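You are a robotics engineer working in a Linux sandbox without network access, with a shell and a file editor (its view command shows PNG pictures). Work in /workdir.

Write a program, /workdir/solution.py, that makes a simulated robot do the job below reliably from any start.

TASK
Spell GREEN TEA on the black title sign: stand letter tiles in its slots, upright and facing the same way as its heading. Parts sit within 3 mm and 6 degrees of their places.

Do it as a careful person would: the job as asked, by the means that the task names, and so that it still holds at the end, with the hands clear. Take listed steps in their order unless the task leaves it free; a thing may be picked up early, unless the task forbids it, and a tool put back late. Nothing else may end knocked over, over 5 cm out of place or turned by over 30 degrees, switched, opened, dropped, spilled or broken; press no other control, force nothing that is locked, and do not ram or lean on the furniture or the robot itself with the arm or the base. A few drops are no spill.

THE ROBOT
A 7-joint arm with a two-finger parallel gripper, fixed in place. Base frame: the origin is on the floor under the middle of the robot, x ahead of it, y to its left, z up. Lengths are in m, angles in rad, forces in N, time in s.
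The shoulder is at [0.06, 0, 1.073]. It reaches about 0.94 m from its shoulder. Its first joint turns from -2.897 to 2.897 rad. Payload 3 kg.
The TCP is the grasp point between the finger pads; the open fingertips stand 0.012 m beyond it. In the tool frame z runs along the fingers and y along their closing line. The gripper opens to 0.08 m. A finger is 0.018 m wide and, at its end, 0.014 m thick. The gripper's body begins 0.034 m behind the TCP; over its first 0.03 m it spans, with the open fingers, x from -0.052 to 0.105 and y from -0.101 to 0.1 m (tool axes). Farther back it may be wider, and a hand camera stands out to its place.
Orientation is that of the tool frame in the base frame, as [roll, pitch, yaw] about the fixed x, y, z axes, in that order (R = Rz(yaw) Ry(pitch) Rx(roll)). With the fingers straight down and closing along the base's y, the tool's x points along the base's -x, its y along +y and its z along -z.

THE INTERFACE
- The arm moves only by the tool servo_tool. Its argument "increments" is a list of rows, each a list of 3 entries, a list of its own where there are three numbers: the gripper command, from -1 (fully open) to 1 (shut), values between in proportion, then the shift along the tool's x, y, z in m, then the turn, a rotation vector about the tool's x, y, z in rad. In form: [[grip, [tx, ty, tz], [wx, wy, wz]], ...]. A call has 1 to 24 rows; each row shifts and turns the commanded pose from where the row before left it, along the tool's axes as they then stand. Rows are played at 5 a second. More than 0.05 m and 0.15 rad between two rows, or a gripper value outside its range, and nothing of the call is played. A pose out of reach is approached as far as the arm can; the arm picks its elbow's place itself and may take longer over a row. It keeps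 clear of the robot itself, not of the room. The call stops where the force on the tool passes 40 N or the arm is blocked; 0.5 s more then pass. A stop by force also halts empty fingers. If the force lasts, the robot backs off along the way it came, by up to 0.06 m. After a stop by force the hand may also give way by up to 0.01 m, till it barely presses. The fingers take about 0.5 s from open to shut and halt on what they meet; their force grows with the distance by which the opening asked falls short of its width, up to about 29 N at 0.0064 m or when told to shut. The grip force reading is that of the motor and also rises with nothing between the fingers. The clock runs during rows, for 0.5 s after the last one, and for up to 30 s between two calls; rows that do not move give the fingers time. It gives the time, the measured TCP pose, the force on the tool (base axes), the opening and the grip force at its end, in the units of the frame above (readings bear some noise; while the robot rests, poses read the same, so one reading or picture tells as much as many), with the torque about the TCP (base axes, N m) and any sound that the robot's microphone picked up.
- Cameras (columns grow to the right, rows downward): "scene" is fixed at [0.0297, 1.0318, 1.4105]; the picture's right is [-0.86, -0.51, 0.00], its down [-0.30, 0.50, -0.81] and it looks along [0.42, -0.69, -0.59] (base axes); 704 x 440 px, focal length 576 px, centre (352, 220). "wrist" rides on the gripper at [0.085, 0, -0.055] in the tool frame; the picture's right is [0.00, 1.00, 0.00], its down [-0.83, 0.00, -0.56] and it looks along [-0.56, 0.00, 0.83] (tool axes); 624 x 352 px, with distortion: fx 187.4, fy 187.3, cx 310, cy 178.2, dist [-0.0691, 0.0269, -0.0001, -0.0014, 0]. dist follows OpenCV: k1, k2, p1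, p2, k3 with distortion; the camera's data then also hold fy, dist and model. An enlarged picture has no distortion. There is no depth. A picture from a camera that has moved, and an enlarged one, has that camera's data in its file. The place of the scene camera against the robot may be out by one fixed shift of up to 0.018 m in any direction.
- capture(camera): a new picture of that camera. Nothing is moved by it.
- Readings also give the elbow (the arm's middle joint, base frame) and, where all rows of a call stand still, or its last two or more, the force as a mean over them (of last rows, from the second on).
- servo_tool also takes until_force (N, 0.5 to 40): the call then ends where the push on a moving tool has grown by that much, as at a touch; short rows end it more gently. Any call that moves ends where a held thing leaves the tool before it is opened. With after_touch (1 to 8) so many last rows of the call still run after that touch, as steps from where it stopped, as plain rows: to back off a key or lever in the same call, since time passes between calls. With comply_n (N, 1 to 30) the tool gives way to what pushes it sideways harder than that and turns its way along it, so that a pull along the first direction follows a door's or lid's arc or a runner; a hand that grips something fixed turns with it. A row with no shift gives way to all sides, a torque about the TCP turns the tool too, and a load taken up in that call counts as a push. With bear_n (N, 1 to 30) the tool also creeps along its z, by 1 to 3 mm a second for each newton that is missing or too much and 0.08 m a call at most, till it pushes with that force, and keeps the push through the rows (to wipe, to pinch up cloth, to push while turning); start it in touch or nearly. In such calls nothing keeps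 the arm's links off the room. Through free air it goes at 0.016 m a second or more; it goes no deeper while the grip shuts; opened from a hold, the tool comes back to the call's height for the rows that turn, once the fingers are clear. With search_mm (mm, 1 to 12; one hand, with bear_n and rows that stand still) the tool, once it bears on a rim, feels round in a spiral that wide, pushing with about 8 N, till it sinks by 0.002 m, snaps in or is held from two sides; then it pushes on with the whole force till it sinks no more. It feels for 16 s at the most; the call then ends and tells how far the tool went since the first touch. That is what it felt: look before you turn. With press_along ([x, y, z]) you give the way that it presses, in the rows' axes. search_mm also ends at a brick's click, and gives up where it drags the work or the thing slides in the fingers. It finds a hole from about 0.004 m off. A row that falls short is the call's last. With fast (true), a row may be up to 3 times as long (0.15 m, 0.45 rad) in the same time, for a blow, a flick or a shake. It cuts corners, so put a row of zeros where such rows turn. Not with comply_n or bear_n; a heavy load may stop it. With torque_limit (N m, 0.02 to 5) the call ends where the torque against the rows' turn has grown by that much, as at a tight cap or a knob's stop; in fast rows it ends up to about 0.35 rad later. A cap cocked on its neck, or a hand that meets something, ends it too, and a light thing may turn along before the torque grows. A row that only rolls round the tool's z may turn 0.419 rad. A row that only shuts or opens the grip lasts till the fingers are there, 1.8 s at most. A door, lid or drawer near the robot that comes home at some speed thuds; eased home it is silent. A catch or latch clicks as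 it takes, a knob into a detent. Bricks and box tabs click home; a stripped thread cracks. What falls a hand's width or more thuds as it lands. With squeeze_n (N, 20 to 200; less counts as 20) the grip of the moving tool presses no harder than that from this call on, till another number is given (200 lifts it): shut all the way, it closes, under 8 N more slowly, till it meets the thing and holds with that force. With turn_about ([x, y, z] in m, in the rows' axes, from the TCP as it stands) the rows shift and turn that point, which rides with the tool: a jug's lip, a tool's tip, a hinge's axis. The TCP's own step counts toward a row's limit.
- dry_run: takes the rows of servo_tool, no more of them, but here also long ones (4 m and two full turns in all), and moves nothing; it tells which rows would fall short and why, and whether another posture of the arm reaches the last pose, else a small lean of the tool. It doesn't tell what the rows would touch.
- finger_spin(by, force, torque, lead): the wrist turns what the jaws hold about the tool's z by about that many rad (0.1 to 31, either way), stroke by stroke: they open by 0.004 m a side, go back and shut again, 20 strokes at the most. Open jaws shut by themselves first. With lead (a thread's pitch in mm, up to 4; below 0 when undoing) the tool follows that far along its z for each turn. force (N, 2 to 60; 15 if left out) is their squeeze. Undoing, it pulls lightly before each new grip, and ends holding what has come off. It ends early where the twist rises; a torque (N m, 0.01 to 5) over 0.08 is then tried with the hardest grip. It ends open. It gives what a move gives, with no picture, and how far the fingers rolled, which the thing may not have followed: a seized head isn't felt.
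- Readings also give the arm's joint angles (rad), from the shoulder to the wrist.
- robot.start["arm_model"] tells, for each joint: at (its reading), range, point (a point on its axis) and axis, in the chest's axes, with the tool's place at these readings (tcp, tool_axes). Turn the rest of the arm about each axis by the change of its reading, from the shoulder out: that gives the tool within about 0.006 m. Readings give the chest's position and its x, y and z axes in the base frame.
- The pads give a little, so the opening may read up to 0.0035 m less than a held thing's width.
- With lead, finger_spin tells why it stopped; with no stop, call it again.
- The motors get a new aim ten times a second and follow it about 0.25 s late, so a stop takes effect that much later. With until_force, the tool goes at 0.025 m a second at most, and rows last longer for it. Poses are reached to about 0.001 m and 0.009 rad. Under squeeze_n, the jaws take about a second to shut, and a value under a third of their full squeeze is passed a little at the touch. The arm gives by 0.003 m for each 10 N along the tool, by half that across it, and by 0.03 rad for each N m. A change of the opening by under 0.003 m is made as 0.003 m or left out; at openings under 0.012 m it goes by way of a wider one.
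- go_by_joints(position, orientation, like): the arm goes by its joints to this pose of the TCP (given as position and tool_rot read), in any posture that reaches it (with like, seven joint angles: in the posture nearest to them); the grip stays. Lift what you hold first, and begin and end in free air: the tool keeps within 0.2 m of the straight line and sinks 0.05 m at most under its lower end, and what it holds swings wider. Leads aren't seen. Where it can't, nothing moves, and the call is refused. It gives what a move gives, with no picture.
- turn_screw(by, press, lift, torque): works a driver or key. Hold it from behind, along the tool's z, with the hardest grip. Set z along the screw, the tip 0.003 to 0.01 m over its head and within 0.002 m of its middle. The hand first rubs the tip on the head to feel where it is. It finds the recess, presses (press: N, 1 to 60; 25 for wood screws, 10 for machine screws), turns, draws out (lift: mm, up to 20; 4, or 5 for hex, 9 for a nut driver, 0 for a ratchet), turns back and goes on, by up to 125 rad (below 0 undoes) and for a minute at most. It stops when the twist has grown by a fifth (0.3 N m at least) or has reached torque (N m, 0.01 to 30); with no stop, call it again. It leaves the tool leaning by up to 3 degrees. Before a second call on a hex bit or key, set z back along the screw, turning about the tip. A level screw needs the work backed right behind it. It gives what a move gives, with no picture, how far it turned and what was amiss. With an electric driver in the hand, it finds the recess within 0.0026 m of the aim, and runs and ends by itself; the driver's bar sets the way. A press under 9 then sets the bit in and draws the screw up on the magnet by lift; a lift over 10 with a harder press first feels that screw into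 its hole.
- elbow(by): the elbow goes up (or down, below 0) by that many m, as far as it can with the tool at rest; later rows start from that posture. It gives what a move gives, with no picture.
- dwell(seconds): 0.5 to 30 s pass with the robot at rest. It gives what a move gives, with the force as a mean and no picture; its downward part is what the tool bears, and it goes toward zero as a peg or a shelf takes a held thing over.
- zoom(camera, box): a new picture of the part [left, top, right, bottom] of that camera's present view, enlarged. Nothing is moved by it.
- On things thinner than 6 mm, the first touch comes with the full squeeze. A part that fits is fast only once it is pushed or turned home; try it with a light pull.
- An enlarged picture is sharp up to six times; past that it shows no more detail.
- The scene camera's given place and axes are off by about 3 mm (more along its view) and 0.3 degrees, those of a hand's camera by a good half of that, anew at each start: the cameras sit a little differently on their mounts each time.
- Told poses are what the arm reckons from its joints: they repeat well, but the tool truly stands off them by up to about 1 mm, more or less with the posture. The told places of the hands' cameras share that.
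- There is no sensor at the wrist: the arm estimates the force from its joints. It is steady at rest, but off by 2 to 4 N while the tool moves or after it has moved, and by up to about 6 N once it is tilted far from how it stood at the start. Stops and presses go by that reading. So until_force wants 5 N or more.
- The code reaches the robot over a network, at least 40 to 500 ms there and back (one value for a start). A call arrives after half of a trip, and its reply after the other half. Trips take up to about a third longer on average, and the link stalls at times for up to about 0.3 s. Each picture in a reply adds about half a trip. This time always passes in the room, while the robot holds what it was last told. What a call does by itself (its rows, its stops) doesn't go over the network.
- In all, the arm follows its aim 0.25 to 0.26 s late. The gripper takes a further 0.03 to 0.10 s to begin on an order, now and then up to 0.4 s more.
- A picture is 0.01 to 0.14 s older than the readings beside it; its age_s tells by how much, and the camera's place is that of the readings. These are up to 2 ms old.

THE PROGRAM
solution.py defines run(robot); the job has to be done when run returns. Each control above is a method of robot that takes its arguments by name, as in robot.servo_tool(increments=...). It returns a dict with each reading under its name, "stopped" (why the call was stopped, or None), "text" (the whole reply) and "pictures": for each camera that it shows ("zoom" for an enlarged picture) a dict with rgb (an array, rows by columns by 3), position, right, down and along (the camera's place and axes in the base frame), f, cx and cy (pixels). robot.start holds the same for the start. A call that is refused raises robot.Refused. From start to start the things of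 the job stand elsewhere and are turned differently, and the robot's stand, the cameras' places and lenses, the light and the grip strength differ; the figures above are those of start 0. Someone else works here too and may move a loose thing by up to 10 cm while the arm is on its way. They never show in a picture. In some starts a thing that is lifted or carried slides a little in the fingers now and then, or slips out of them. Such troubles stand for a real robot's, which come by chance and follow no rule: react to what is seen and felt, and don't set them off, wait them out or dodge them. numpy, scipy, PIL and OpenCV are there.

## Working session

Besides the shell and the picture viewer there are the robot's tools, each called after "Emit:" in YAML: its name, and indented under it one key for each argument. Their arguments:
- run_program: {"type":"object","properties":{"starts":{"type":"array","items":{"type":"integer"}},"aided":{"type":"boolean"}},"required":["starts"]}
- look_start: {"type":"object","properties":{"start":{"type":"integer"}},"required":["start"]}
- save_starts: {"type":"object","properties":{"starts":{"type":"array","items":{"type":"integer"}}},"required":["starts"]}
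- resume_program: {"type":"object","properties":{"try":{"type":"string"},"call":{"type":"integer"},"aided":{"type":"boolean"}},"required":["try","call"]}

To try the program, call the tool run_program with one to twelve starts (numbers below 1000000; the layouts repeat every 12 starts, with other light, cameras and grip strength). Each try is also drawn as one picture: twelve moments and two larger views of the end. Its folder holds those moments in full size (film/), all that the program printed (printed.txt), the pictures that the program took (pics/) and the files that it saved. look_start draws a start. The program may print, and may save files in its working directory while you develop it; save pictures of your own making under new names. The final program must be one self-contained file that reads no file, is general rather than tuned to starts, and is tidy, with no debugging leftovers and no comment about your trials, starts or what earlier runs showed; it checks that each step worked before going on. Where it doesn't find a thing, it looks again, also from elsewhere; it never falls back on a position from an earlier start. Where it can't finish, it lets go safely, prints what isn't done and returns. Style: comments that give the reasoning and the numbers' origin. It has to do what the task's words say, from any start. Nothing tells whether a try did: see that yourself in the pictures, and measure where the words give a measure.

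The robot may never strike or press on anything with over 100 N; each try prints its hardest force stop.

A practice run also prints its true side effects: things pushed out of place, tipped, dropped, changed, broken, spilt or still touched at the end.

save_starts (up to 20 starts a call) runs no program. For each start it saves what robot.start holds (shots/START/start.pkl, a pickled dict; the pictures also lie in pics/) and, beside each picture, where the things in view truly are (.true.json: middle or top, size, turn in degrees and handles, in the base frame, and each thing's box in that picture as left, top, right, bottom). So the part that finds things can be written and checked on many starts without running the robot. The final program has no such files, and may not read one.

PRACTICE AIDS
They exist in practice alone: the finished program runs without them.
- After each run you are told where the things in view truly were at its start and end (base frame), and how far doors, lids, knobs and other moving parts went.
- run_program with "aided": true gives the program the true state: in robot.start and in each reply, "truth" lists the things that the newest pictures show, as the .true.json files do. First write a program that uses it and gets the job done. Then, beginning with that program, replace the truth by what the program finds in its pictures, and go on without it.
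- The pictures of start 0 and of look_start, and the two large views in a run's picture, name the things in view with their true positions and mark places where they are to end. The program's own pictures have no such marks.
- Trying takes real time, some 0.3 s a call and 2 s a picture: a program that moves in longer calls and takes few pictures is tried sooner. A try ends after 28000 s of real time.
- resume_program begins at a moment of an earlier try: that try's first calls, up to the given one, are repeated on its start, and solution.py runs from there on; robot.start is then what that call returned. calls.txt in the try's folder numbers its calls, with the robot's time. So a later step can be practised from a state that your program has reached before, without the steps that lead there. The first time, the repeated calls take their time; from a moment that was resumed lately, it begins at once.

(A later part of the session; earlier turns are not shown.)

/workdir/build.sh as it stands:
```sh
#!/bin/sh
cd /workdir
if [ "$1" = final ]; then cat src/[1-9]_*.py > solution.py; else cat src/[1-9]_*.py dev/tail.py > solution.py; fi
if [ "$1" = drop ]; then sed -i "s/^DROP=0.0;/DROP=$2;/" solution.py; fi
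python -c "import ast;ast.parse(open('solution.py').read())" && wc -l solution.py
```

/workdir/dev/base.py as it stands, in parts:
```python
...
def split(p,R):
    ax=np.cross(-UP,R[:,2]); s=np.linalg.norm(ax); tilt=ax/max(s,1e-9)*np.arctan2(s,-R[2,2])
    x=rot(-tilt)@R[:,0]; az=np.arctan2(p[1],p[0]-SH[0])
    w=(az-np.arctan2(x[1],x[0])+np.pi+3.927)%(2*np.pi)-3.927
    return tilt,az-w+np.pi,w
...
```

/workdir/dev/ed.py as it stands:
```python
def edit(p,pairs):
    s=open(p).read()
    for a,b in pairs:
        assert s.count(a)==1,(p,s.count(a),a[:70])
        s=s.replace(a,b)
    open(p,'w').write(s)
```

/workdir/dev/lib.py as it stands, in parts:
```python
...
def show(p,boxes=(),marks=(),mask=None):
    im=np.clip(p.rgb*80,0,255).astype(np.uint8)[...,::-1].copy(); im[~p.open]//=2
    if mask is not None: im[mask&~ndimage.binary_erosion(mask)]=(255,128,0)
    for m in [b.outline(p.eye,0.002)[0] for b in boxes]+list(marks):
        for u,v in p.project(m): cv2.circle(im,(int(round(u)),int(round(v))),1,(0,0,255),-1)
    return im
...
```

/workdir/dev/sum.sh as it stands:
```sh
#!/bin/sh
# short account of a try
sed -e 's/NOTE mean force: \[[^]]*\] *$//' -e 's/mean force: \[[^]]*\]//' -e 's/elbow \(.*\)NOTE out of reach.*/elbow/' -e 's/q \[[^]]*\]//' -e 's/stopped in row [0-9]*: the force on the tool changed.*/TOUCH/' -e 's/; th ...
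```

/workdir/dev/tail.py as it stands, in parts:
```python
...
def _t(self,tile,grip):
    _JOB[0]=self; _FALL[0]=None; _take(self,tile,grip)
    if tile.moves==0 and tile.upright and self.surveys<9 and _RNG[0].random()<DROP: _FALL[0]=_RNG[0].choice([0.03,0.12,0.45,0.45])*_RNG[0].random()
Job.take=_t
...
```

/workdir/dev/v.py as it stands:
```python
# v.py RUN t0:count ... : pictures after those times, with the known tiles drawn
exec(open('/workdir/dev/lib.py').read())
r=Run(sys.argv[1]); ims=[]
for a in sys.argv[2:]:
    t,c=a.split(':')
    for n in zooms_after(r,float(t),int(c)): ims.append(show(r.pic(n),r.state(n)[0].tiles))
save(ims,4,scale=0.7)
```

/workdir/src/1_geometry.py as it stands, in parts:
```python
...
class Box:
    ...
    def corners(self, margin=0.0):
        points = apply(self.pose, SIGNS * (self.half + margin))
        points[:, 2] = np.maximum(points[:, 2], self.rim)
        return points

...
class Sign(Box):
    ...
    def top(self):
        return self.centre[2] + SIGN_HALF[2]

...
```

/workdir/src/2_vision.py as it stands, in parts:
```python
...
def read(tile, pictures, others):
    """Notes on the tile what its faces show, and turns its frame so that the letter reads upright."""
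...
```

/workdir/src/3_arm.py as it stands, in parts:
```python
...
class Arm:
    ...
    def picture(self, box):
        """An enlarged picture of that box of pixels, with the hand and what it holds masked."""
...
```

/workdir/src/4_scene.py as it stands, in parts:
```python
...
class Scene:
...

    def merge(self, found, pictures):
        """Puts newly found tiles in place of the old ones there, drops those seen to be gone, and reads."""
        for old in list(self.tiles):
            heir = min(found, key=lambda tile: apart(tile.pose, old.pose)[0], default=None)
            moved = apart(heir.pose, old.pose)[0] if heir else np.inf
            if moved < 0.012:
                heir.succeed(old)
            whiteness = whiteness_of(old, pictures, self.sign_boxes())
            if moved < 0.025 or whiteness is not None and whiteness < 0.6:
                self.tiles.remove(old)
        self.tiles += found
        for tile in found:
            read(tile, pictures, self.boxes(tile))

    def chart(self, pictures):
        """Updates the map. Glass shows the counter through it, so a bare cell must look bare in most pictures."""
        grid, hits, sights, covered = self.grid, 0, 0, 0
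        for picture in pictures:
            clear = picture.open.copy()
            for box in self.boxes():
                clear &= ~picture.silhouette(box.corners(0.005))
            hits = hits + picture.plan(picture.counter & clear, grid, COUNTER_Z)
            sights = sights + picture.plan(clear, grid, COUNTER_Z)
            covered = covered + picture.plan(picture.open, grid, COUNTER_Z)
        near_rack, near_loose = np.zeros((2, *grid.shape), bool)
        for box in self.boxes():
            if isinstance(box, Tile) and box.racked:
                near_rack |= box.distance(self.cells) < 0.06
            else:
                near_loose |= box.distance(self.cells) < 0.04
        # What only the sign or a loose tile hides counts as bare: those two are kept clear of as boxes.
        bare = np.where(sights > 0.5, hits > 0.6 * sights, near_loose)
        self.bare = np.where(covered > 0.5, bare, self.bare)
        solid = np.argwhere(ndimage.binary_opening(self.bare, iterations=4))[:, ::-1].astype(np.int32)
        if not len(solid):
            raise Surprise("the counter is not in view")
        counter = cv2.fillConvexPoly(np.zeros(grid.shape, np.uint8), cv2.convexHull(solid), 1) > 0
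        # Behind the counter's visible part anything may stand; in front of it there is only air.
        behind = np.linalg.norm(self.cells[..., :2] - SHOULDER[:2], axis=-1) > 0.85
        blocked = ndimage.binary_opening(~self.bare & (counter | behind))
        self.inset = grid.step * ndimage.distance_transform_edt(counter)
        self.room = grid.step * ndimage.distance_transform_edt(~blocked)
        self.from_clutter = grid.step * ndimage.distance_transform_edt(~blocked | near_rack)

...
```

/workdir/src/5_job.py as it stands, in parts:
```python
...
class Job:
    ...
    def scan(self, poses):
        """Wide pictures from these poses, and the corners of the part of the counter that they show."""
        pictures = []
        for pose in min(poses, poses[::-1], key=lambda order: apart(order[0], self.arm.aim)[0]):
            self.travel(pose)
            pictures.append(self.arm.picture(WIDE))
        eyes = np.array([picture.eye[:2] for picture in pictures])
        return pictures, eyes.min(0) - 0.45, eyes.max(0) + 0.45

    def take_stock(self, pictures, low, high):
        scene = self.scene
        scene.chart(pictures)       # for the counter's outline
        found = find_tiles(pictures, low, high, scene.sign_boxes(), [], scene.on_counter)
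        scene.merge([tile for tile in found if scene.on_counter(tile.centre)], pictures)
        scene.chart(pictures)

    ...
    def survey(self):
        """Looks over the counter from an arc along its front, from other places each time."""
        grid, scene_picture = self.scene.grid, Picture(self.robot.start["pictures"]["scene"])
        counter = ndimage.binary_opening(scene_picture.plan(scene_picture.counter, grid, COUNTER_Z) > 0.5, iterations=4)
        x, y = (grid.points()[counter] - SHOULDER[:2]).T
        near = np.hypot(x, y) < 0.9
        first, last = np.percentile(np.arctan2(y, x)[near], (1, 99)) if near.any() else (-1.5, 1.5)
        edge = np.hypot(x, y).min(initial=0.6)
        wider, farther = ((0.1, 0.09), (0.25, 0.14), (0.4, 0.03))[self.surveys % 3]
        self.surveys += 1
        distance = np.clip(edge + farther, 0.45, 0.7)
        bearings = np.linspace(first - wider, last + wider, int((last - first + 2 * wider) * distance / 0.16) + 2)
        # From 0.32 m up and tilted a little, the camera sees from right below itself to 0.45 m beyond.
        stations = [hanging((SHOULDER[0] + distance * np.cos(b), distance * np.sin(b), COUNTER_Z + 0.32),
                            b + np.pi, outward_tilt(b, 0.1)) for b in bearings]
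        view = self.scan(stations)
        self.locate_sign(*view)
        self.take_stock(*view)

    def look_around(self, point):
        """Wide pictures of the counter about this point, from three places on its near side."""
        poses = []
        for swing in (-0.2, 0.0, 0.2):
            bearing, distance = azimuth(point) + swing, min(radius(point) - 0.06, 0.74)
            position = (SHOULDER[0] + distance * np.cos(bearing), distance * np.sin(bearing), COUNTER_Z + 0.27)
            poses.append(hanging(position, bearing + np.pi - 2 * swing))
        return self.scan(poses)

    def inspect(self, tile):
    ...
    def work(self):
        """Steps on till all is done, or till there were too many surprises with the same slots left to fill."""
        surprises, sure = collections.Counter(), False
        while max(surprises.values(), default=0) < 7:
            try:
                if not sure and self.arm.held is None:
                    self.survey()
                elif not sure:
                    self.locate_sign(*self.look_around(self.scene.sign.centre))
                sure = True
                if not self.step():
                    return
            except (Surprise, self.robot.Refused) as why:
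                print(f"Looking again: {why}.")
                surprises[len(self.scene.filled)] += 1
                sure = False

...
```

View /workdir/dev/m.png

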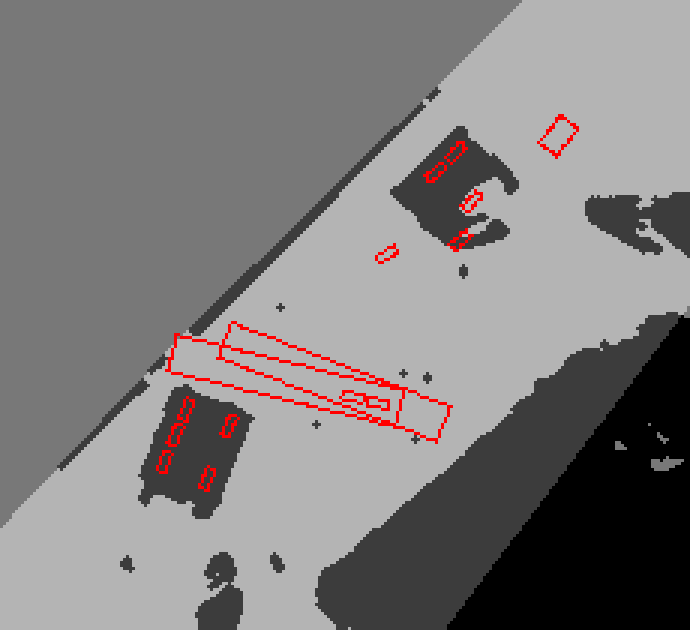

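```bash
cd /workdir && python - <<'EOF'
exec(open('dev/ed.py').read())
edit('src/4_scene.py',[
('def chart(self, pictures):','def chart(self, pictures, low, high):'),
('"""Updates the map. Glass shows the counter through it, so a bare cell must look bare in most pictures."""',
 '"""Updates the map between these corners. The counter shows through glass, so most pictures must agree."""'),
('''        self.bare = np.where(covered > 0.5, bare, self.bare)
''','''        within = ((self.cells[..., :2] > low) & (self.cells[..., :2] < high)).all(-1)
        self.bare = np.where(within & (covered > 0.5), bare, self.bare)
'''),
('''        # Behind the counter's visible part anything may stand; in front of it there is only air.
''','''        self.inset = grid.step * ndimage.distance_transform_edt(counter)
        # Behind the counter's visible part anything may stand; in front of it there is only air.
'''),
('''        blocked = ndimage.binary_opening(~self.bare & (counter | behind))
        self.inset = grid.step * ndimage.distance_transform_edt(counter)
''','''        parts = ndimage.label(ndimage.binary_opening(~self.bare & ((self.inset > 0.02) | behind)))[0]
        # Patches under 3 square cm are only scuffs in the counter's top.
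        blocked = (parts > 0) & (np.bincount(parts.ravel())[parts] >= 12)
'''),
])
edit('src/5_job.py',[
('''        """Wide pictures from these poses, and the corners of the part of the counter that they show."""
''','''        """Wide pictures from these poses."""
'''),
('''        eyes = np.array([picture.eye[:2] for picture in pictures])
        return pictures, eyes.min(0) - 0.45, eyes.max(0) + 0.45
''','''        return pictures
'''),
('''        scene.chart(pictures)       # for''','''        scene.chart(pictures, low, high)        # for'''),
('''pictures)
        scene.chart(pictures)
''','''pictures)
        scene.chart(pictures, low, high)
'''),
('''        view = self.scan(stations)
''','''        places = np.array([station[:2, 3] for station in stations])
        view = self.scan(stations), places.min(0) - 0.45, places.max(0) + 0.45
'''),
('''from three places on its near side."""''','''from three places on its near side, and that part's corners."""'''),
('''        return self.scan(poses)
''','''        return self.scan(poses), point[:2] - 0.3, point[:2] + 0.3
'''),
('''        while max(surprises.values(), default=0) < 7:''','''        while max(surprises.values(), default=0) < 12:'''),
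])
edit('dev/tail.py',[("_RNG[0].choice([0.03,0.12,0.45,0.45])*_RNG[0].random()","_RNG[0].uniform(0.03,0.5)")])
EOF
./build.sh drop 0.5
```

```text
1756 solution.py
```

Emit:
run_program:
  starts: [0,1,2,3]
  aided: true

```text
start 0: the program ran to its end; ended at 92 s after 54 calls; force stops 0; side effects: tile g1 is still touched; picture: runs/015_start0/film.png
truly, at the start (base frame, m): title sign middle [0.586, 0.529, 0.818], turned -79.0 degrees; letter g tile middle [0.816, 0.279, 0.829], turned 126.0 degrees; letter r tile middle [0.353, 0.69, 0.836], turned -51.0 degrees; letter e tile middle [0.294, 0.642, 0.836], turned -51.0 degrees; letter e tile middle [0.383, 0.653, 0.836], turned -51.0 degrees; letter n tile middle [0.74, 0.194, 0.836], turned -48.0 degrees; letter t tile middle [0.264, 0.678, 0.836], turned -51.0 degrees; letter e tile middle [0.734, 0.315, 0.836], turned -48.0 degrees; letter a tile middle [0.72, 0.152, 0.829], turned 124.0 degrees; letter m tile middle [0.324, 0.605, 0.836], turned -51.0 degrees; oak letter rack middle [0.324, 0.666, 0.808], turned -51.0 degrees; letter s tile middle [0.323, 0.726, 0.836], turned -51.0 degrees
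truly, at the end (base frame, m): title sign middle [0.548, 0.491, 0.818], turned -73.0 degrees; letter g tile middle [0.815, 0.279, 0.844], turned 126.0 degrees; letter r tile middle [0.353, 0.69, 0.836], turned -51.0 degrees; letter e tile middle [0.294, 0.642, 0.836], turned -51.0 degrees; letter e tile middle [0.383, 0.653, 0.836], turned -51.0 degrees; letter n tile middle [0.74, 0.194, 0.836], turned -48.0 degrees; letter t tile middle [0.264, 0.678, 0.836], turned -51.0 degrees; letter e tile middle [0.734, 0.315, 0.836], turned -48.0 degrees; letter a tile middle [0.72, 0.152, 0.829], turned 124.0 degrees; letter l tile middle [0.765, 0.28, 0.836], turned -48.0 degrees; walnut letter rack middle [0.737, 0.254, 0.808], turned -48.0 degrees; letter k tile middle [0.709, 0.229, 0.836], turned -48.0 degrees; shot glass middle [0.962, 0.283, 0.83], turned -45.0 degrees; highball glass middle [1.082, 0.29, 0.873], turned -45.0 degrees; orange cocktail shaker middle [0.946, 0.574, 0.85], turned -67.0 degrees; toy truck middle [1.044, 0.514, 0.833], turned -39.0 degrees
Traceback (most recent call last):
  File "solution.py", line 1753, in run
    try: _run(_Spy(robot))
         ~~~~^^^^^^^^^^^^^
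  File "solution.py", line 1669, in run
    job.work()
    ~~~~~~~~^^
  File "solution.py", line 1641, in work
    if not self.step():
           ~~~~~~~~~^^
  File "solution.py", line 1621, in step
    if self.work_on(slot):
       ~~~~~~~~~~~~^^^^^^
  File "solution.py", line 1725, in w
    try: r=fn(self,*a,**k)
           ~~^^^^^^^^^^^^^
  File "solution.py", line 1555, in work_on
    self.take(tile, plan[0])
    ~~~~~~~~~^^^^^^^^^^^^^^^
  File "solution.py", line 1741, in _t
    if tile.moves==0 and tile.upright and self.surveys<9 and _RNG[0].random()<DROP: _FALL[0]=_RNG[0].uniform(0.03,0.5)
                         ^^^^^^^^^^^^
AttributeError: 'Tile' object has no attribute 'upright'

clock 92 cpu 9 calls 67

start 1: the program ran to its end; ended at 81 s after 47 calls; force stops 0; side effects: tile a1 is still touched; picture: runs/015_start1/film.png
truly, at the start (base frame, m): title sign middle [0.576, 0.485, 0.818], turned 98.0 degrees; letter g tile middle [0.771, 0.242, 0.829], turned -19.0 degrees; letter r tile middle [0.288, 0.697, 0.836], turned -42.0 degrees; letter e tile middle [0.237, 0.641, 0.836], turned -42.0 degrees; letter e tile middle [0.323, 0.665, 0.836], turned -42.0 degrees; letter n tile middle [0.716, 0.142, 0.836], turned -32.0 degrees; letter t tile middle [0.202, 0.672, 0.836], turned -42.0 degrees; letter e tile middle [0.713, 0.277, 0.829], turned -32.0 degrees; letter a tile middle [0.637, 0.192, 0.836], turned -32.0 degrees; letter m tile middle [0.272, 0.609, 0.836], turned -42.0 degrees; oak letter rack middle [0.263, 0.669, 0.808], turned -42.0 degrees
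truly, at the end (base frame, m): title sign middle [0.571, 0.463, 0.818], turned 98.0 degrees; letter g tile middle [0.771, 0.242, 0.829], turned -19.0 degrees; letter r tile middle [0.288, 0.697, 0.836], turned -42.0 degrees; letter e tile middle [0.237, 0.641, 0.836], turned -42.0 degrees; letter e tile middle [0.323, 0.665, 0.836], turned -42.0 degrees; letter n tile middle [0.716, 0.141, 0.836], turned -32.0 degrees; letter t tile middle [0.202, 0.672, 0.836], turned -42.0 degrees; letter e tile middle [0.713, 0.277, 0.829], turned -32.0 degrees; letter a tile middle [0.636, 0.19, 0.851], turned -30.0 degrees; letter k tile middle [0.676, 0.166, 0.836], turned -32.0 degrees; walnut letter rack middle [0.696, 0.198, 0.808], turned -32.0 degrees; letter l tile middle [0.716, 0.231, 0.836], turned -32.0 degrees; shot glass middle [0.926, 0.247, 0.83], turned -45.0 degrees; highball glass middle [1.047, 0.255, 0.873], turned -45.0 degrees; orange cocktail shaker middle [0.911, 0.539, 0.85], turned -67.0 degrees; shaker strainer top middle [0.911, 0.539, 0.911], turned -67.0 degrees
Traceback (most recent call last):
  File "solution.py", line 1753, in run
    try: _run(_Spy(robot))
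         ~~~~^^^^^^^^^^^^^
  File "solution.py", line 1669, in run
    job.work()
    ~~~~~~~~^^
  File "solution.py", line 1641, in work
    if not self.step():
           ~~~~~~~~~^^
  File "solution.py", line 1621, in step
    if self.work_on(slot):
       ~~~~~~~~~~~~^^^^^^
  File "solution.py", line 1725, in w
    try: r=fn(self,*a,**k)
           ~~^^^^^^^^^^^^^
  File "solution.py", line 1555, in work_on
    self.take(tile, plan[0])
    ~~~~~~~~~^^^^^^^^^^^^^^^
  File "solution.py", line 1741, in _t
    if tile.moves==0 and tile.upright and self.surveys<9 and _RNG[0].random()<DROP: _FALL[0]=_RNG[0].uniform(0.03,0.5)
                         ^^^^^^^^^^^^
AttributeError: 'Tile' object has no attribute 'upright'

clock 81 cpu 7 calls 58

start 2: the program ran to its end; ended at 115 s after 66 calls; force stops 0; side effects: tile g1 is still touched; picture: runs/015_start2/film.png
truly, at the start (base frame, m): title sign middle [0.712, 0.446, 0.818], turned -122.0 degrees; letter g tile middle [0.863, 0.282, 0.836], turned -43.0 degrees; letter r tile middle [0.392, 0.714, 0.836], turned -66.0 degrees; letter e tile middle [0.323, 0.683, 0.836], turned -66.0 degrees; letter e tile middle [0.411, 0.672, 0.836], turned -66.0 degrees; letter n tile middle [0.812, 0.227, 0.836], turned -43.0 degrees; letter t tile middle [0.303, 0.726, 0.836], turned -66.0 degrees; letter e tile middle [0.795, 0.346, 0.836], turned -43.0 degrees; letter a tile middle [0.743, 0.291, 0.836], turned -43.0 degrees
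truly, at the end (base frame, m): title sign middle [0.634, 0.393, 0.818], turned -77.0 degrees; letter g tile middle [0.859, 0.278, 0.852], turned -43.0 degrees; letter r tile middle [0.392, 0.714, 0.836], turned -66.0 degrees; letter e tile middle [0.323, 0.683, 0.836], turned -66.0 degrees; letter e tile middle [0.411, 0.672, 0.836], turned -66.0 degrees; letter n tile middle [0.809, 0.225, 0.836], turned -44.0 degrees; letter t tile middle [0.303, 0.726, 0.836], turned -66.0 degrees; letter e tile middle [0.794, 0.346, 0.836], turned -44.0 degrees; letter a tile middle [0.742, 0.29, 0.836], turned -44.0 degrees; letter l tile middle [0.828, 0.313, 0.836], turned -44.0 degrees; walnut letter rack middle [0.802, 0.285, 0.808], turned -44.0 degrees; letter k tile middle [0.776, 0.258, 0.836], turned -44.0 degrees; shot glass middle [1.032, 0.283, 0.83], turned -45.0 degrees; highball glass middle [1.153, 0.29, 0.873], turned -45.0 degrees; orange cocktail shaker middle [1.017, 0.574, 0.85], turned -67.0 degrees; shaker strainer top middle [1.017, 0.574, 0.911], turned -67.0 degrees
Traceback (most recent call last):
  File "solution.py", line 1753, in run
    try: _run(_Spy(robot))
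         ~~~~^^^^^^^^^^^^^
  File "solution.py", line 1669, in run
    job.work()
    ~~~~~~~~^^
  File "solution.py", line 1641, in work
    if not self.step():
           ~~~~~~~~~^^
  File "solution.py", line 1621, in step
    if self.work_on(slot):
       ~~~~~~~~~~~~^^^^^^
  File "solution.py", line 1725, in w
    try: r=fn(self,*a,**k)
           ~~^^^^^^^^^^^^^
  File "solution.py", line 1555, in work_on
    self.take(tile, plan[0])
    ~~~~~~~~~^^^^^^^^^^^^^^^
  File "solution.py", line 1741, in _t
    if tile.moves==0 and tile.upright and self.surveys<9 and _RNG[0].random()<DROP: _FALL[0]=_RNG[0].uniform(0.03,0.5)
                         ^^^^^^^^^^^^
AttributeError: 'Tile' object has no attribute 'upright'

clock 115 cpu 8 calls 81

start 3: the program ran to its end; ended at 85 s after 48 calls; force stops 0; side effects: tile a1 is still touched; picture: runs/015_start3/film.png
truly, at the start (base frame, m): title sign middle [0.554, 0.555, 0.818], turned 77.0 degrees; letter g tile middle [0.787, 0.29, 0.836], turned -36.0 degrees; letter r tile middle [0.363, 0.701, 0.836], turned -54.0 degrees; letter e tile middle [0.302, 0.656, 0.836], turned -54.0 degrees; letter e tile middle [0.391, 0.663, 0.836], turned -54.0 degrees; letter n tile middle [0.785, 0.093, 0.829], turned -13.0 degrees; letter t tile middle [0.205, 0.672, 0.829], turned 129.0 degrees; letter e tile middle [0.711, 0.346, 0.836], turned -36.0 degrees; letter a tile middle [0.666, 0.284, 0.836], turned -36.0 degrees; letter m tile middle [0.33, 0.618, 0.836], turned -54.0 degrees; oak letter rack middle [0.333, 0.678, 0.808], turned -54.0 degrees; letter s tile middle [0.336, 0.739, 0.836], turned -54.0 degrees
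truly, at the end (base frame, m): title sign middle [0.533, 0.477, 0.818], turned 94.0 degrees; letter g tile middle [0.787, 0.29, 0.836], turned -36.0 degrees; letter n tile middle [0.785, 0.093, 0.829], turned -13.0 degrees; letter e tile middle [0.711, 0.346, 0.836], turned -36.0 degrees; letter a tile middle [0.666, 0.284, 0.851], turned -36.0 degrees; letter k tile middle [0.704, 0.257, 0.836], turned -36.0 degrees; walnut letter rack middle [0.727, 0.287, 0.808], turned -36.0 degrees; letter l tile middle [0.749, 0.318, 0.836], turned -36.0 degrees; shot glass middle [0.962, 0.283, 0.83], turned -45.0 degrees; orange cocktail shaker middle [0.946, 0.574, 0.85], turned -67.0 degrees; shaker strainer top middle [0.946, 0.574, 0.911], turned -67.0 degrees; small shaker cap middle [0.946, 0.574, 0.934], turned -67.0 degrees; highball glass middle [1.082, 0.29, 0.873], turned -45.0 degrees; highball glass middle [0.828, 0.687, 0.887], turned -45.0 degrees; front toy truck wheel middle [1.012, 0.539, 0.81], turned to -0.0 degrees (shut 0.0, open 360.0); toy truck middle [1.044, 0.513, 0.833], turned -39.0 degrees
truly, parts that move: front toy truck wheel turns from 0 (shut) to 360 (open) degrees: -0 at the start, -0 to -0 on the way, -0 at the end
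Traceback (most recent call last):
  File "solution.py", line 1753, in run
    try: _run(_Spy(robot))
         ~~~~^^^^^^^^^^^^^
  File "solution.py", line 1669, in run
    job.work()
    ~~~~~~~~^^
  File "solution.py", line 1641, in work
    if not self.step():
           ~~~~~~~~~^^
  File "solution.py", line 1621, in step
    if self.work_on(slot):
       ~~~~~~~~~~~~^^^^^^
  File "solution.py", line 1725, in w
    try: r=fn(self,*a,**k)
           ~~^^^^^^^^^^^^^
  File "solution.py", line 1555, in work_on
    self.take(tile, plan[0])
    ~~~~~~~~~^^^^^^^^^^^^^^^
  File "solution.py", line 1741, in _t
    if tile.moves==0 and tile.upright and self.surveys<9 and _RNG[0].random()<DROP: _FALL[0]=_RNG[0].uniform(0.03,0.5)
                         ^^^^^^^^^^^^
AttributeError: 'Tile' object has no attribute 'upright'

clock 85 cpu 7 calls 59
```

```bash
cd /workdir && sed -i 's/tile.moves==0 and tile.upright and/tile.moves==0 and tile.lean<0.3 and/' dev/tail.py && cat > dev/lint.py <<'EOF'
import ast,builtins,sys,numpy as np
src=open('/workdir/solution.py').read(); t=ast.parse(src)
bound=set(dir(builtins)); attrs=set()
for n in ast.walk(t):
    if isinstance(n,(ast.FunctionDef,ast.ClassDef)): bound.add(n.name); attrs.add(n.name)
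    elif isinstance(n,ast.arg): bound.add(n.arg)
    elif isinstance(n,ast.Name) and isinstance(n.ctx,ast.Store): bound.add(n.id)
    elif isinstance(n,ast.alias): bound.add((n.asname or n.name).split('.')[0])
    elif isinstance(n,ast.ExceptHandler) and n.name: bound.add(n.name)
    elif isinstance(n,ast.Attribute) and isinstance(n.ctx,ast.Store): attrs.add(n.attr)
from scipy.spatial.transform import Rotation
for o in (np.ndarray,list,dict,set,str,Rotation,np.random.Generator): attrs|=set(dir(o))
attrs|=set('cost held tool opening width start Refused servo_tool dry_run zoom elbow write flush norm solve default_rng'.split())
used=set()
for n in ast.walk(t):
    if isinstance(n,ast.Name) and isinstance(n.ctx,ast.Load):
        used.add(n.id)
        if n.id not in bound: print('undefined',n.id,n.lineno)
    if isinstance(n,ast.Attribute) and isinstance(n.ctx,ast.Load):
        used.add(n.attr)
        if n.attr not in attrs and not (isinstance(n.value,ast.Name) and n.value.id in 'np cv2 ndimage itertools collections string _pk _tm _tb'.split()): print('unknown attribute',n.attr,n.lineno)
if '_Spy' not in src:
    for n in ast.walk(t):
        if isinstance(n,(ast.FunctionDef,ast.ClassDef)) and n.name not in used and n.name not in ('run','__init__'): print('unused',n.name)
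    for n in t.body:
        if isinstance(n,ast.Assign):
            for m in ast.walk(n.targets[0]):
                if isinstance(m,ast.Name) and m.id not in used: print('unused',m.id)
    for i,l in enumerate(src.split('\n')):
        if len(l)>120: print('long line',i+1,len(l))
EOF
echo 'python dev/lint.py' >> build.sh; ./build.sh final; ./build.sh drop 0.5
```

```text
1670 solution.py
long line 1248 123
long line 1331 121
long line 1351 122
1756 solution.py
unknown attribute __name__ 1746
unknown attribute __dict__ 1724
```

Emit:
run_program:
  starts: [0,1,2,3]
  aided: true

```text
start 0: the program ran to its end; ended at 623 s after 408 calls; force stops 0; side effects: none; picture: runs/016_start0/film.png
truly, at the start (base frame, m): title sign middle [0.586, 0.529, 0.818], turned -79.0 degrees; letter g tile middle [0.816, 0.279, 0.829], turned 126.0 degrees; letter r tile middle [0.353, 0.69, 0.836], turned -51.0 degrees; letter e tile middle [0.294, 0.642, 0.836], turned -51.0 degrees; letter e tile middle [0.383, 0.653, 0.836], turned -51.0 degrees; letter n tile middle [0.74, 0.194, 0.836], turned -48.0 degrees; letter t tile middle [0.264, 0.678, 0.836], turned -51.0 degrees; letter e tile middle [0.734, 0.315, 0.836], turned -48.0 degrees; letter a tile middle [0.72, 0.152, 0.829], turned 124.0 degrees; letter m tile middle [0.324, 0.605, 0.836], turned -51.0 degrees; oak letter rack middle [0.324, 0.666, 0.808], turned -51.0 degrees; letter s tile middle [0.323, 0.726, 0.836], turned -51.0 degrees
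truly, at the end (base frame, m): title sign middle [0.586, 0.529, 0.818], turned -78.0 degrees; letter g tile middle [0.554, 0.682, 0.851], turned -78.0 degrees; letter r tile middle [0.563, 0.641, 0.851], turned -78.0 degrees; letter e tile middle [0.571, 0.6, 0.851], turned -78.0 degrees; letter e tile middle [0.609, 0.417, 0.851], turned -79.0 degrees; letter n tile middle [0.588, 0.518, 0.851], turned -78.0 degrees; letter t tile middle [0.6, 0.457, 0.851], turned -78.0 degrees; letter e tile middle [0.579, 0.559, 0.851], turned -79.0 degrees; letter a tile middle [0.618, 0.375, 0.851], turned -78.0 degrees; letter k tile middle [0.706, 0.226, 0.836], turned -47.0 degrees; walnut letter rack middle [0.734, 0.251, 0.808], turned -47.0 degrees; letter l tile middle [0.763, 0.277, 0.836], turned -47.0 degrees
Looking again: the tile slipped out of the fingers.
Looking again: the tile slipped out of the fingers.
Looking again: the arm was stopped on its way.
Looking again: the arm was stopped on its way.
Looking again: no tile for the empty slots was found or can be taken.
GREEN TEA stands on the sign.
clock 623 cpu 41 calls 536

start 1: the program ran to its end; ended at 650 s after 363 calls; force stops 0; side effects: none; picture: runs/016_start1/film.png
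truly, at the start (base frame, m): title sign middle [0.576, 0.485, 0.818], turned 98.0 degrees; letter g tile middle [0.771, 0.242, 0.829], turned -19.0 degrees; letter r tile middle [0.288, 0.697, 0.836], turned -42.0 degrees; letter e tile middle [0.237, 0.641, 0.836], turned -42.0 degrees; letter e tile middle [0.323, 0.665, 0.836], turned -42.0 degrees; letter n tile middle [0.716, 0.142, 0.836], turned -32.0 degrees; letter t tile middle [0.202, 0.672, 0.836], turned -42.0 degrees; letter e tile middle [0.713, 0.277, 0.829], turned -32.0 degrees; letter a tile middle [0.637, 0.192, 0.836], turned -32.0 degrees; letter m tile middle [0.272, 0.609, 0.836], turned -42.0 degrees; oak letter rack middle [0.263, 0.669, 0.808], turned -42.0 degrees
truly, at the end (base frame, m): title sign middle [0.576, 0.485, 0.818], turned 98.0 degrees; letter g tile middle [0.771, 0.242, 0.829], turned -19.0 degrees; letter r tile middle [0.288, 0.697, 0.836], turned -42.0 degrees; letter e tile middle [0.237, 0.641, 0.836], turned -42.0 degrees; letter e tile middle [0.323, 0.665, 0.836], turned -42.0 degrees; letter n tile middle [0.716, 0.141, 0.836], turned -32.0 degrees; letter t tile middle [0.202, 0.672, 0.836], turned -42.0 degrees; letter e tile middle [0.713, 0.277, 0.829], turned -32.0 degrees; letter a tile middle [0.481, 0.289, 0.818], turned -91.0 degrees; letter m tile middle [0.272, 0.609, 0.836], turned -42.0 degrees; oak letter rack middle [0.263, 0.669, 0.808], turned -42.0 degrees
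Looking again: the tile slipped out of the fingers.
Looking again: a tile is not where it was.
Looking again: a tile is not where it was.
Looking again: a tile is not where it was.
Looking again: a tile is not where it was.
Looking again: a tile is not where it was.
Looking again: a tile is not where it was.
Looking again: a tile is not where it was.
Looking again: a tile is not where it was.
Looking again: a tile is not where it was.
Looking again: a tile is not where it was.
Looking again: a tile is not where it was.
Not done: no tile in slot 1 (G), slot 2 (R), slot 3 (E), slot 4 (E), slot 5 (N), slot 6 (T), slot 7 (E), slot 8 (A)
clock 650 cpu 101 calls 438

start 2: the program ran to its end; ended at 774 s after 440 calls; force stops 0; side effects: none; picture: runs/016_start2/film.png
truly, at the start (base frame, m): title sign middle [0.712, 0.446, 0.818], turned -122.0 degrees; letter g tile middle [0.863, 0.282, 0.836], turned -43.0 degrees; letter r tile middle [0.392, 0.714, 0.836], turned -66.0 degrees; letter e tile middle [0.323, 0.683, 0.836], turned -66.0 degrees; letter e tile middle [0.411, 0.672, 0.836], turned -66.0 degrees; letter n tile middle [0.812, 0.227, 0.836], turned -43.0 degrees; letter t tile middle [0.303, 0.726, 0.836], turned -66.0 degrees; letter e tile middle [0.795, 0.346, 0.836], turned -43.0 degrees; letter a tile middle [0.743, 0.291, 0.836], turned -43.0 degrees
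truly, at the end (base frame, m): title sign middle [0.705, 0.447, 0.818], turned -119.0 degrees; letter g tile middle [0.781, 0.585, 0.851], turned -119.0 degrees; letter r tile middle [0.761, 0.548, 0.851], turned -119.0 degrees; letter e tile middle [0.74, 0.512, 0.851], turned -119.0 degrees; letter e tile middle [0.72, 0.475, 0.851], turned -119.0 degrees; letter n tile middle [0.699, 0.438, 0.851], turned -119.0 degrees; letter t tile middle [0.67, 0.384, 0.851], turned -119.0 degrees; letter e tile middle [0.649, 0.347, 0.851], turned -119.0 degrees; letter a tile middle [0.629, 0.31, 0.851], turned -119.0 degrees; letter k tile middle [0.777, 0.258, 0.836], turned -43.0 degrees
Looking again: the tile slipped out of the fingers.
Looking again: the tile slipped out of the fingers.
Looking again: a tile is not where it was.
GREEN TEA stands on the sign.
clock 774 cpu 46 calls 569

start 3: the program ran to its end; ended at 1257 s after 692 calls; force stops 0; side effects: none; picture: runs/016_start3/film.png
truly, at the start (base frame, m): title sign middle [0.554, 0.555, 0.818], turned 77.0 degrees; letter g tile middle [0.787, 0.29, 0.836], turned -36.0 degrees; letter r tile middle [0.363, 0.701, 0.836], turned -54.0 degrees; letter e tile middle [0.302, 0.656, 0.836], turned -54.0 degrees; letter e tile middle [0.391, 0.663, 0.836], turned -54.0 degrees; letter n tile middle [0.785, 0.093, 0.829], turned -13.0 degrees; letter t tile middle [0.205, 0.672, 0.829], turned 129.0 degrees; letter e tile middle [0.711, 0.346, 0.836], turned -36.0 degrees; letter a tile middle [0.666, 0.284, 0.836], turned -36.0 degrees; letter m tile middle [0.33, 0.618, 0.836], turned -54.0 degrees; oak letter rack middle [0.333, 0.678, 0.808], turned -54.0 degrees; letter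 s tile middle [0.336, 0.739, 0.836], turned -54.0 degrees
truly, at the end (base frame, m): title sign middle [0.551, 0.552, 0.818], turned 77.0 degrees; letter g tile middle [0.516, 0.399, 0.851], turned 77.0 degrees; letter r tile middle [0.526, 0.44, 0.851], turned 77.0 degrees; letter e tile middle [0.576, 0.664, 0.851], turned 77.0 degrees; letter e tile middle [0.534, 0.481, 0.851], turned 77.0 degrees; letter n tile middle [0.553, 0.562, 0.851], turned 77.0 degrees; letter t tile middle [0.567, 0.624, 0.851], turned 77.0 degrees; letter e tile middle [0.545, 0.522, 0.851], turned 77.0 degrees; letter a tile middle [0.586, 0.705, 0.851], turned 77.0 degrees; letter m tile middle [0.329, 0.617, 0.836], turned -54.0 degrees; oak letter rack middle [0.331, 0.677, 0.808], turned -53.0 degrees
truly, parts that move: rear toy truck wheel turns from 0 (shut) to 360 (open) degrees: -0 at the start, -0 to -0 on the way, -0 at the end
Looking again: the tile slipped out of the fingers.
Looking again: the tile slipped out of the fingers.
Looking again: the tile slipped out of the fingers.
Looking again: the tile slipped out of the fingers.
Looking again: the tile slipped out of the fingers.
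Looking again: the tile slipped out of the fingers.
Looking again: no tile for the empty slots was found or can be taken.
GREEN TEA stands on the sign.
clock 1256 cpu 79 calls 882
```

```bash
cd /workdir && for s in 0 1 2 3; do echo "== $s"; dev/sum.sh runs/016_start$s 165 '|! work_on|short' | grep -v 'it sank' | sed 's/ rim 0.800//; s/F \[[^]]*\]//' | head -28; done
```

```text
== 0
  21.2 > slide_sign [382] [0 1]
 157.2 > slide_sign [7] []
 233.2 ! DROP on purpose
 318.8 ! DROP on purpose
 512.5 ! lower_into the arm was stopped on its way
 512.5 ! seat the arm was stopped on its way
 512.5 ! work_on the arm was stopped on its way
 517.8 ! look_around the arm was stopped on its way
== 1
  24.1 > slide_sign [982] [7]
  81.6 ! DROP on purpose
 132.7 ! inspect a tile is not where it was
 132.7 ! work_on a tile is not where it was
 164.3 > stand_up Tile[A 0.92 (0.4773 0.2848 0.8180 yaw -18.3 tilt 90.0) up [-1. -0.  0.] sc 0.95]
 178.5 ! inspect a tile is not where it was
 205.2 > stand_up Tile[A 0.91 (0.4781 0.2849 0.8180 yaw -48.8 tilt 90.0) up [-1. -0.  0.] sc 0.98]
 218.7 ! inspect a tile is not where it was
 268.1 ! inspect a tile is not where it was
 268.1 ! work_on a tile is not where it was
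 306.5 > stand_up Tile[A 0.93 (0.4774 0.2850 0.8180 yaw -33.4 tilt 90.0) up [-1. -0.  0.] sc 0.93]
 321.2 ! inspect a tile is not where it was
 346.6 > stand_up Tile[A 0.92 (0.4783 0.2849 0.8180 yaw -55.2 tilt 90.0) up [-1. -0.  0.] sc 0.98]
 361.0 ! inspect a tile is not where it was
 409.5 ! inspect a tile is not where it was
 409.5 ! work_on a tile is not where it was
 443.9 > stand_up Tile[A 0.91 (0.4776 0.2850 0.8180 yaw -33.1 tilt 90.0) up [-1. -0.  0.] sc 0.97]
 459.9 ! inspect a tile is not where it was
 486.9 > stand_up Tile[A 0.91 (0.4782 0.2848 0.8180 yaw -96.4 tilt 90.0) up [-1. -0. -0.] sc 0.98]
 501.3 ! inspect a tile is not where it was
 550.0 ! inspect a tile is not where it was
 550.0 ! work_on a tile is not where it was
 588.4 > stand_up Tile[A 0.92 (0.4776 0.2849 0.8180 yaw -23.6 tilt 90.0) up [-1. -0.  0.] sc 0.93]
 604.6 ! inspect a tile is not where it was
 613.9 > slide_sign [(0.5761 0.4819 0.8203 yaw 98.5 tilt 0.1) (0.5736 0.4743 0.8202 yaw 98.5 tilt 0.1) (0.5711 0.4667 0.8200 yaw 98.5 tilt 0.1) (0.5687 0.4591 0.8199
== 2
  22.8 > slide_sign [55] [0 1 2 3]
  65.1 > slide_sign [131] [0 1 2 3]
 103.6 > bring_nearer Tile[G 0.90 (0.8625 0.2814 0.8360 yaw -42.9 tilt 0.0) up [0. 0. 1.] rim 0.816 sc 1.00]
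 114.1 > set_down (0.5000 0.5000 0.8290 yaw -41.3 tilt 0.0)
 114.1 ! DROP on purpose
 148.1 > stand_up Tile[G 0.94 (0.7133 0.4105 0.8070 yaw -47.0 tilt 90.0) up [ 0. -1.  0.] sc 1.00]
 163.7 > stand_up Tile[G 0.92 (0.7150 0.4116 0.8070 yaw -47.0 tilt 90.0) up [-0. -1.  0.] sc 1.00]
 185.9 > set_down (0.5000 0.5000 0.8070 yaw 138.7 tilt 90.0)
 201.4 > stand_up Tile[G 0.92 (0.5000 0.5000 0.8070 yaw 138.7 tilt 90.0) up [ 0. -1.  0.] sc 1.00]
 208.6 > stand_up Tile[G 0.92 (0.4990 0.5009 0.8070 yaw 139.0 tilt 90.0) up [ 0. -1. -0.] sc 1.00]
 219.1 > set_down (0.4000 0.5500 0.8290 yaw 28.3 tilt 0.0)
 401.8 > slide_sign [16] []
 533.2 ! DROP on purpose
 568.4 > stand_up Tile[E 0.92 (0.6940 0.3205 0.8256 yaw -128.7 tilt 43.8) up [-0.01 -0.69 -0.72] sc 0.99]
 583.9 > stand_up Tile[E 0.92 (0.6866 0.3268 0.8273 yaw -126.9 tilt 0.0) up [-0. -0. -1.] sc 0.72]
 598.3 > set_down (0.5500 0.4500 0.8290 yaw 132.6 tilt 0.0)
 608.0 < measure_held False [ 5.1 -0.  18. ] [127.28 127.28   0.  ]
 615.7 > stand_up Tile[E 0.92 (0.5500 0.4500 0.8290 yaw 132.6 tilt 0.0) up [-0.  0. -1.] sc 0.72]
 622.7 ! inspect a tile is not where it was
 646.7 > stand_up Tile[E 0.93 (0.5447 0.4466 0.8070 yaw 133.7 tilt 90.0) up [ 0. -1. -0.] sc 0.98]
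 660.2 > stand_up Tile[E 0.93 (0.5450 0.4469 0.8070 yaw 133.6 tilt 90.0) up [ 0. -1.  0.] sc 1.00]
 671.7 > set_down (0.5000 0.5000 0.8290 yaw -101.3 tilt 0.0)
== 3
  24.1 > slide_sign [50] [5 6 7]
  83.4 ! DROP on purpose
 116.7 > stand_up Tile[A 0.91 (0.6063 0.4964 0.8070 yaw -71.4 tilt 90.0) up [ 0. -1. -0.] sc 0.98]
 130.8 > stand_up Tile[A 0.92 (0.6070 0.4939 0.8070 yaw -71.5 tilt 90.0) up [-0. -1. -0.] sc 1.00]
 141.8 > set_down (0.4500 0.4500 0.8290 yaw -100.9 tilt 0.0)
 303.6 > slide_sign [121] []
 354.6 ! DROP on purpose
 416.5 ! DROP on purpose
 443.6 > stand_up Tile[N 0.92 (0.6430 0.3655 0.8070 yaw -171.2 tilt 90.0) up [ 0. -1.  0.] sc 1.00]
 457.2 > stand_up Tile[N 0.92 (0.6419 0.3642 0.8070 yaw -171.1 tilt 90.0) up [ 0. -1. -0.] sc 0.99]
 470.6 > set_down (0.4000 0.5000 0.8070 yaw 145.8 tilt 90.0)
 481.4 > stand_up Tile[N 0.92 (0.4000 0.5000 0.8070 yaw 145.8 tilt 90.0) up [ 0. -1.  0.] sc 0.99]
 486.5 > stand_up Tile[N 0.93 (0.4003 0.5017 0.8070 yaw 146.1 tilt 90.0) up [-0. -1. -0.] sc 1.00]
 497.8 > set_down (0.1500 0.7500 0.8290 yaw -66.8 tilt 0.0)
 595.3 ! DROP on purpose
 698.1 ! DROP on purpose
 739.6 > stand_up Tile[None 0.00 (0.4751 0.5423 0.8070 yaw -29.3 tilt 90.0) up [-0.  1. -0.] sc 0.99]
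 761.8 > stand_up Tile[None 0.00 (0.4772 0.5405 0.8070 yaw -29.4 tilt 90.0) up [0. 1. 0.] sc 1.00]
 783.7 > set_down (0.4000 0.5000 0.8070 yaw -4.2 tilt 90.0)
 793.9 > stand_up Tile[None 0.00 (0.4000 0.5000 0.8070 yaw -4.2 tilt 90.0) up [0. 1. 0.] sc 1.00]
 801.0 > stand_up Tile[None 0.00 (0.3989 0.4984 0.8070 yaw -4.1 tilt 90.0) up [-0.  1. -0.] sc 1.00]
 812.1 > set_down (0.1500 0.7500 0.8290 yaw 113.2 tilt 0.0)
 838.7 > stand_up Tile[E 0.93 (0.1463 0.7520 0.8280 yaw -66.9 tilt 0.0) up [-0. -0. -1.] sc 1.00]
 858.4 > set_down (0.4000 0.5500 0.8180 yaw -61.7 tilt 90.0)
 874.3 > stand_up Tile[E 0.93 (0.4000 0.5500 0.8180 yaw -61.7 tilt 90.0) up [1. 0. 0.] sc 1.00]
 879.6 > stand_up Tile[E 0.93 (0.4008 0.5505 0.8180 yaw 27.0 tilt 90.0) up [ 1. -0.  0.] sc 1.00]
 890.7 > set_down (0.6500 0.4500 0.8180 yaw 127.3 tilt 90.0)
 907.3 > stand_up Tile[E 0.93 (0.6500 0.4500 0.8180 yaw 127.3 tilt 90.0) up [1. 0. 0.] sc 1.00]
```

```bash
cd /workdir && python dev/v.py 016_start1 165:2 206:2 && cp dev/m.png dev/a.png && python dev/v.py 016_start2 569:2 616:2 && python -c "
import cv2,numpy as np
cv2.imwrite('dev/m.png',np.vstack([cv2.imread('dev/a.png'),cv2.imread('dev/m.png')]))"; awk '$1>=500 && $1<=530' runs/016_start0/trace.txt | sed 's/NOTE mean force: \[[^]]*\]//' | grep -v zoom | cut -c1-230 | head -24; grep -B12 -A1 -m1 -E '^ *5[3-9].\.. > survey' runs/016_start0/trace.txt | cut -c1-170
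```

```text
 502.8       #328 24 [0.676, 0.332, 0.9499] F [-2.8, 0.4, 0.7] w 0.0141 q [0.64, 0.59, -0.18, 1.55, 0.12, 1.01, 0.91]  
 505.2       #329 9 [0.6582, 0.3962, 0.951] F [0.3, -0.4, -0.5] w 0.0141 q [0.81, 0.66, -0.3, 1.44, 0.21, 1.07, 1.84]  
 507.4       #331 6 [0.5696, 0.3778, 0.9506] F [-0.9, -1.1, 0.9] w 0.0141 q [0.92, 0.41, -0.31, 1.86, 0.15, 0.9, 1.91]  
 507.4    fit Sign 1.00
 507.4 < measure_sign  (0.5882 0.5285 0.8169 yaw -78.5 tilt 0.1)
 507.4 > measure_held
 507.4    fit Tile 0.87
 507.4 < measure_held True [-17.51   0.11  17.14] [ 0.11  2.06 -0.04]
 507.4 > lower_into 7
 509.7       #334 6 [0.6163, 0.3924, 0.902] F [-0.5, 0.6, 1.7] w 0.0141 q [0.87, 0.61, -0.29, 1.66, 0.17, 0.9, 1.89]  
 511.1       #335 4 [0.6163, 0.3925, 0.8927] F [-1.5, -1.1, 4.9] w 0.0141 q [0.87, 0.63, -0.29, 1.66, 0.17, 0.88, 1.89]  
 512.5       #336 4 [0.617, 0.3925, 0.8919] F [-2.8, -2.9, 20.9] w 0.0141 q [0.86, 0.63, -0.28, 1.66, 0.18, 0.88, 1.88]  
 512.5 ! lower_into the arm was stopped on its way
 512.5 ! seat the arm was stopped on its way
 512.5 ! work_on the arm was stopped on its way
 512.5 > look_around [0.58819747 0.52847818 0.81690882]
 517.8       #337 23 [0.6315, 0.3806, 1.0576] F [-2.2, 0.3, 2.9] w 0.0141 q [0.56, 0.45, 0.03, 1.48, -0.02, 1.22, -0.38]  
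 517.8 ! look_around the arm was stopped on its way
 517.8 > look_around [0.58819747 0.52847818 0.81690882]
 519.2       #338 4 [0.6325, 0.3803, 1.0697] F [-1.1, 1.2, -0.2] w 0.0141 q [0.56, 0.44, 0.03, 1.46, -0.02, 1.24, -0.39]  
 521.4       #340 7 [0.5447, 0.4855, 1.0698] F [-0.4, -0.9, 1.5] w 0.0141 q [0.73, 0.44, 0.07, 1.47, -0.03, 1.24, 0.01]  
 523.7       #342 7 [0.4377, 0.5717, 1.0691] F [-1.1, 0.3, 1.1] w 0.0141 q [0.9, 0.44, 0.11, 1.47, -0.05, 1.23, 0.42]  
 523.7 < look_around [[Pic Pic Pic] [0.28819747 0.22847818] [0.88819747 0.82847818]] 
 523.7 > locate_sign [Pic Pic Pic] [0.28819747 0.22847818] [0.88819747 0.82847818]
 535.4       #351 3 [0.6161, 0.3914, 0.8819] F [0.1, 0.8, 0.0] w 0.0141 q [0.83, 0.64, -0.24, 1.67, 0.14, 0.87, 1.91]  
 537.3       #352 11 [0.6165, 0.3914, 0.8809] F [-0.2, 0.5, 0.9] w 0.0141 q [0.83, 0.64, -0.24, 1.67, 0.14, 0.86, 1.91] stopped in row 6: the force on the tool changed by
 540.1       TRUTH letter a tile [0.618, 0.375, 0.851] -78.0 2
 540.1       #353 3 [0.6146, 0.3917, 0.8667] F [-1.2, 0.4, 0.2] w 0.0141 q [0.83, 0.66, -0.24, 1.67, 0.15, 0.84, 1.9] stopped in row 3: it sank and bears again, or is hel
 540.1 < lower_into True 
 541.1       #354 1 [0.6146, 0.3916, 0.8666] F [-1.1, -0.6, -0.1] w 0.0281 q [0.83, 0.66, -0.24, 1.67, 0.15, 0.84, 1.9]  NOTE mean force: [-1.05, -0.45, -0.05]
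 542.5       #355 4 [0.6143, 0.3924, 0.9017] F [-0.9, 1.2, 0.4] w 0.0281 q [0.83, 0.61, -0.25, 1.67, 0.13, 0.9, 1.91]  
 542.5 > check_seated 7
 544.6       #356 7 [0.5414, 0.3592, 0.9741] F [-2.3, 0.2, 1.0] w 0.0281 q [0.91, 0.28, -0.27, 1.97, 0.05, 0.91, 1.98]  NOTE mean force: [-2.39, 0.16, 0.95]
 544.6       #357 zoom {'camera': 'wrist', 'box': [360, 112, 436, 193]}
 544.6 > work_on 4
 544.6 < work_on False 
 544.6 > survey
 550.3       #358 24 [0.1365, 0.6053, 1.119] F [-0.4, -1.6, 0.7] w 0.0281 q [1.2, 0.1, 0.26, 1.84, -0.04, 1.1, 0.02]  
```

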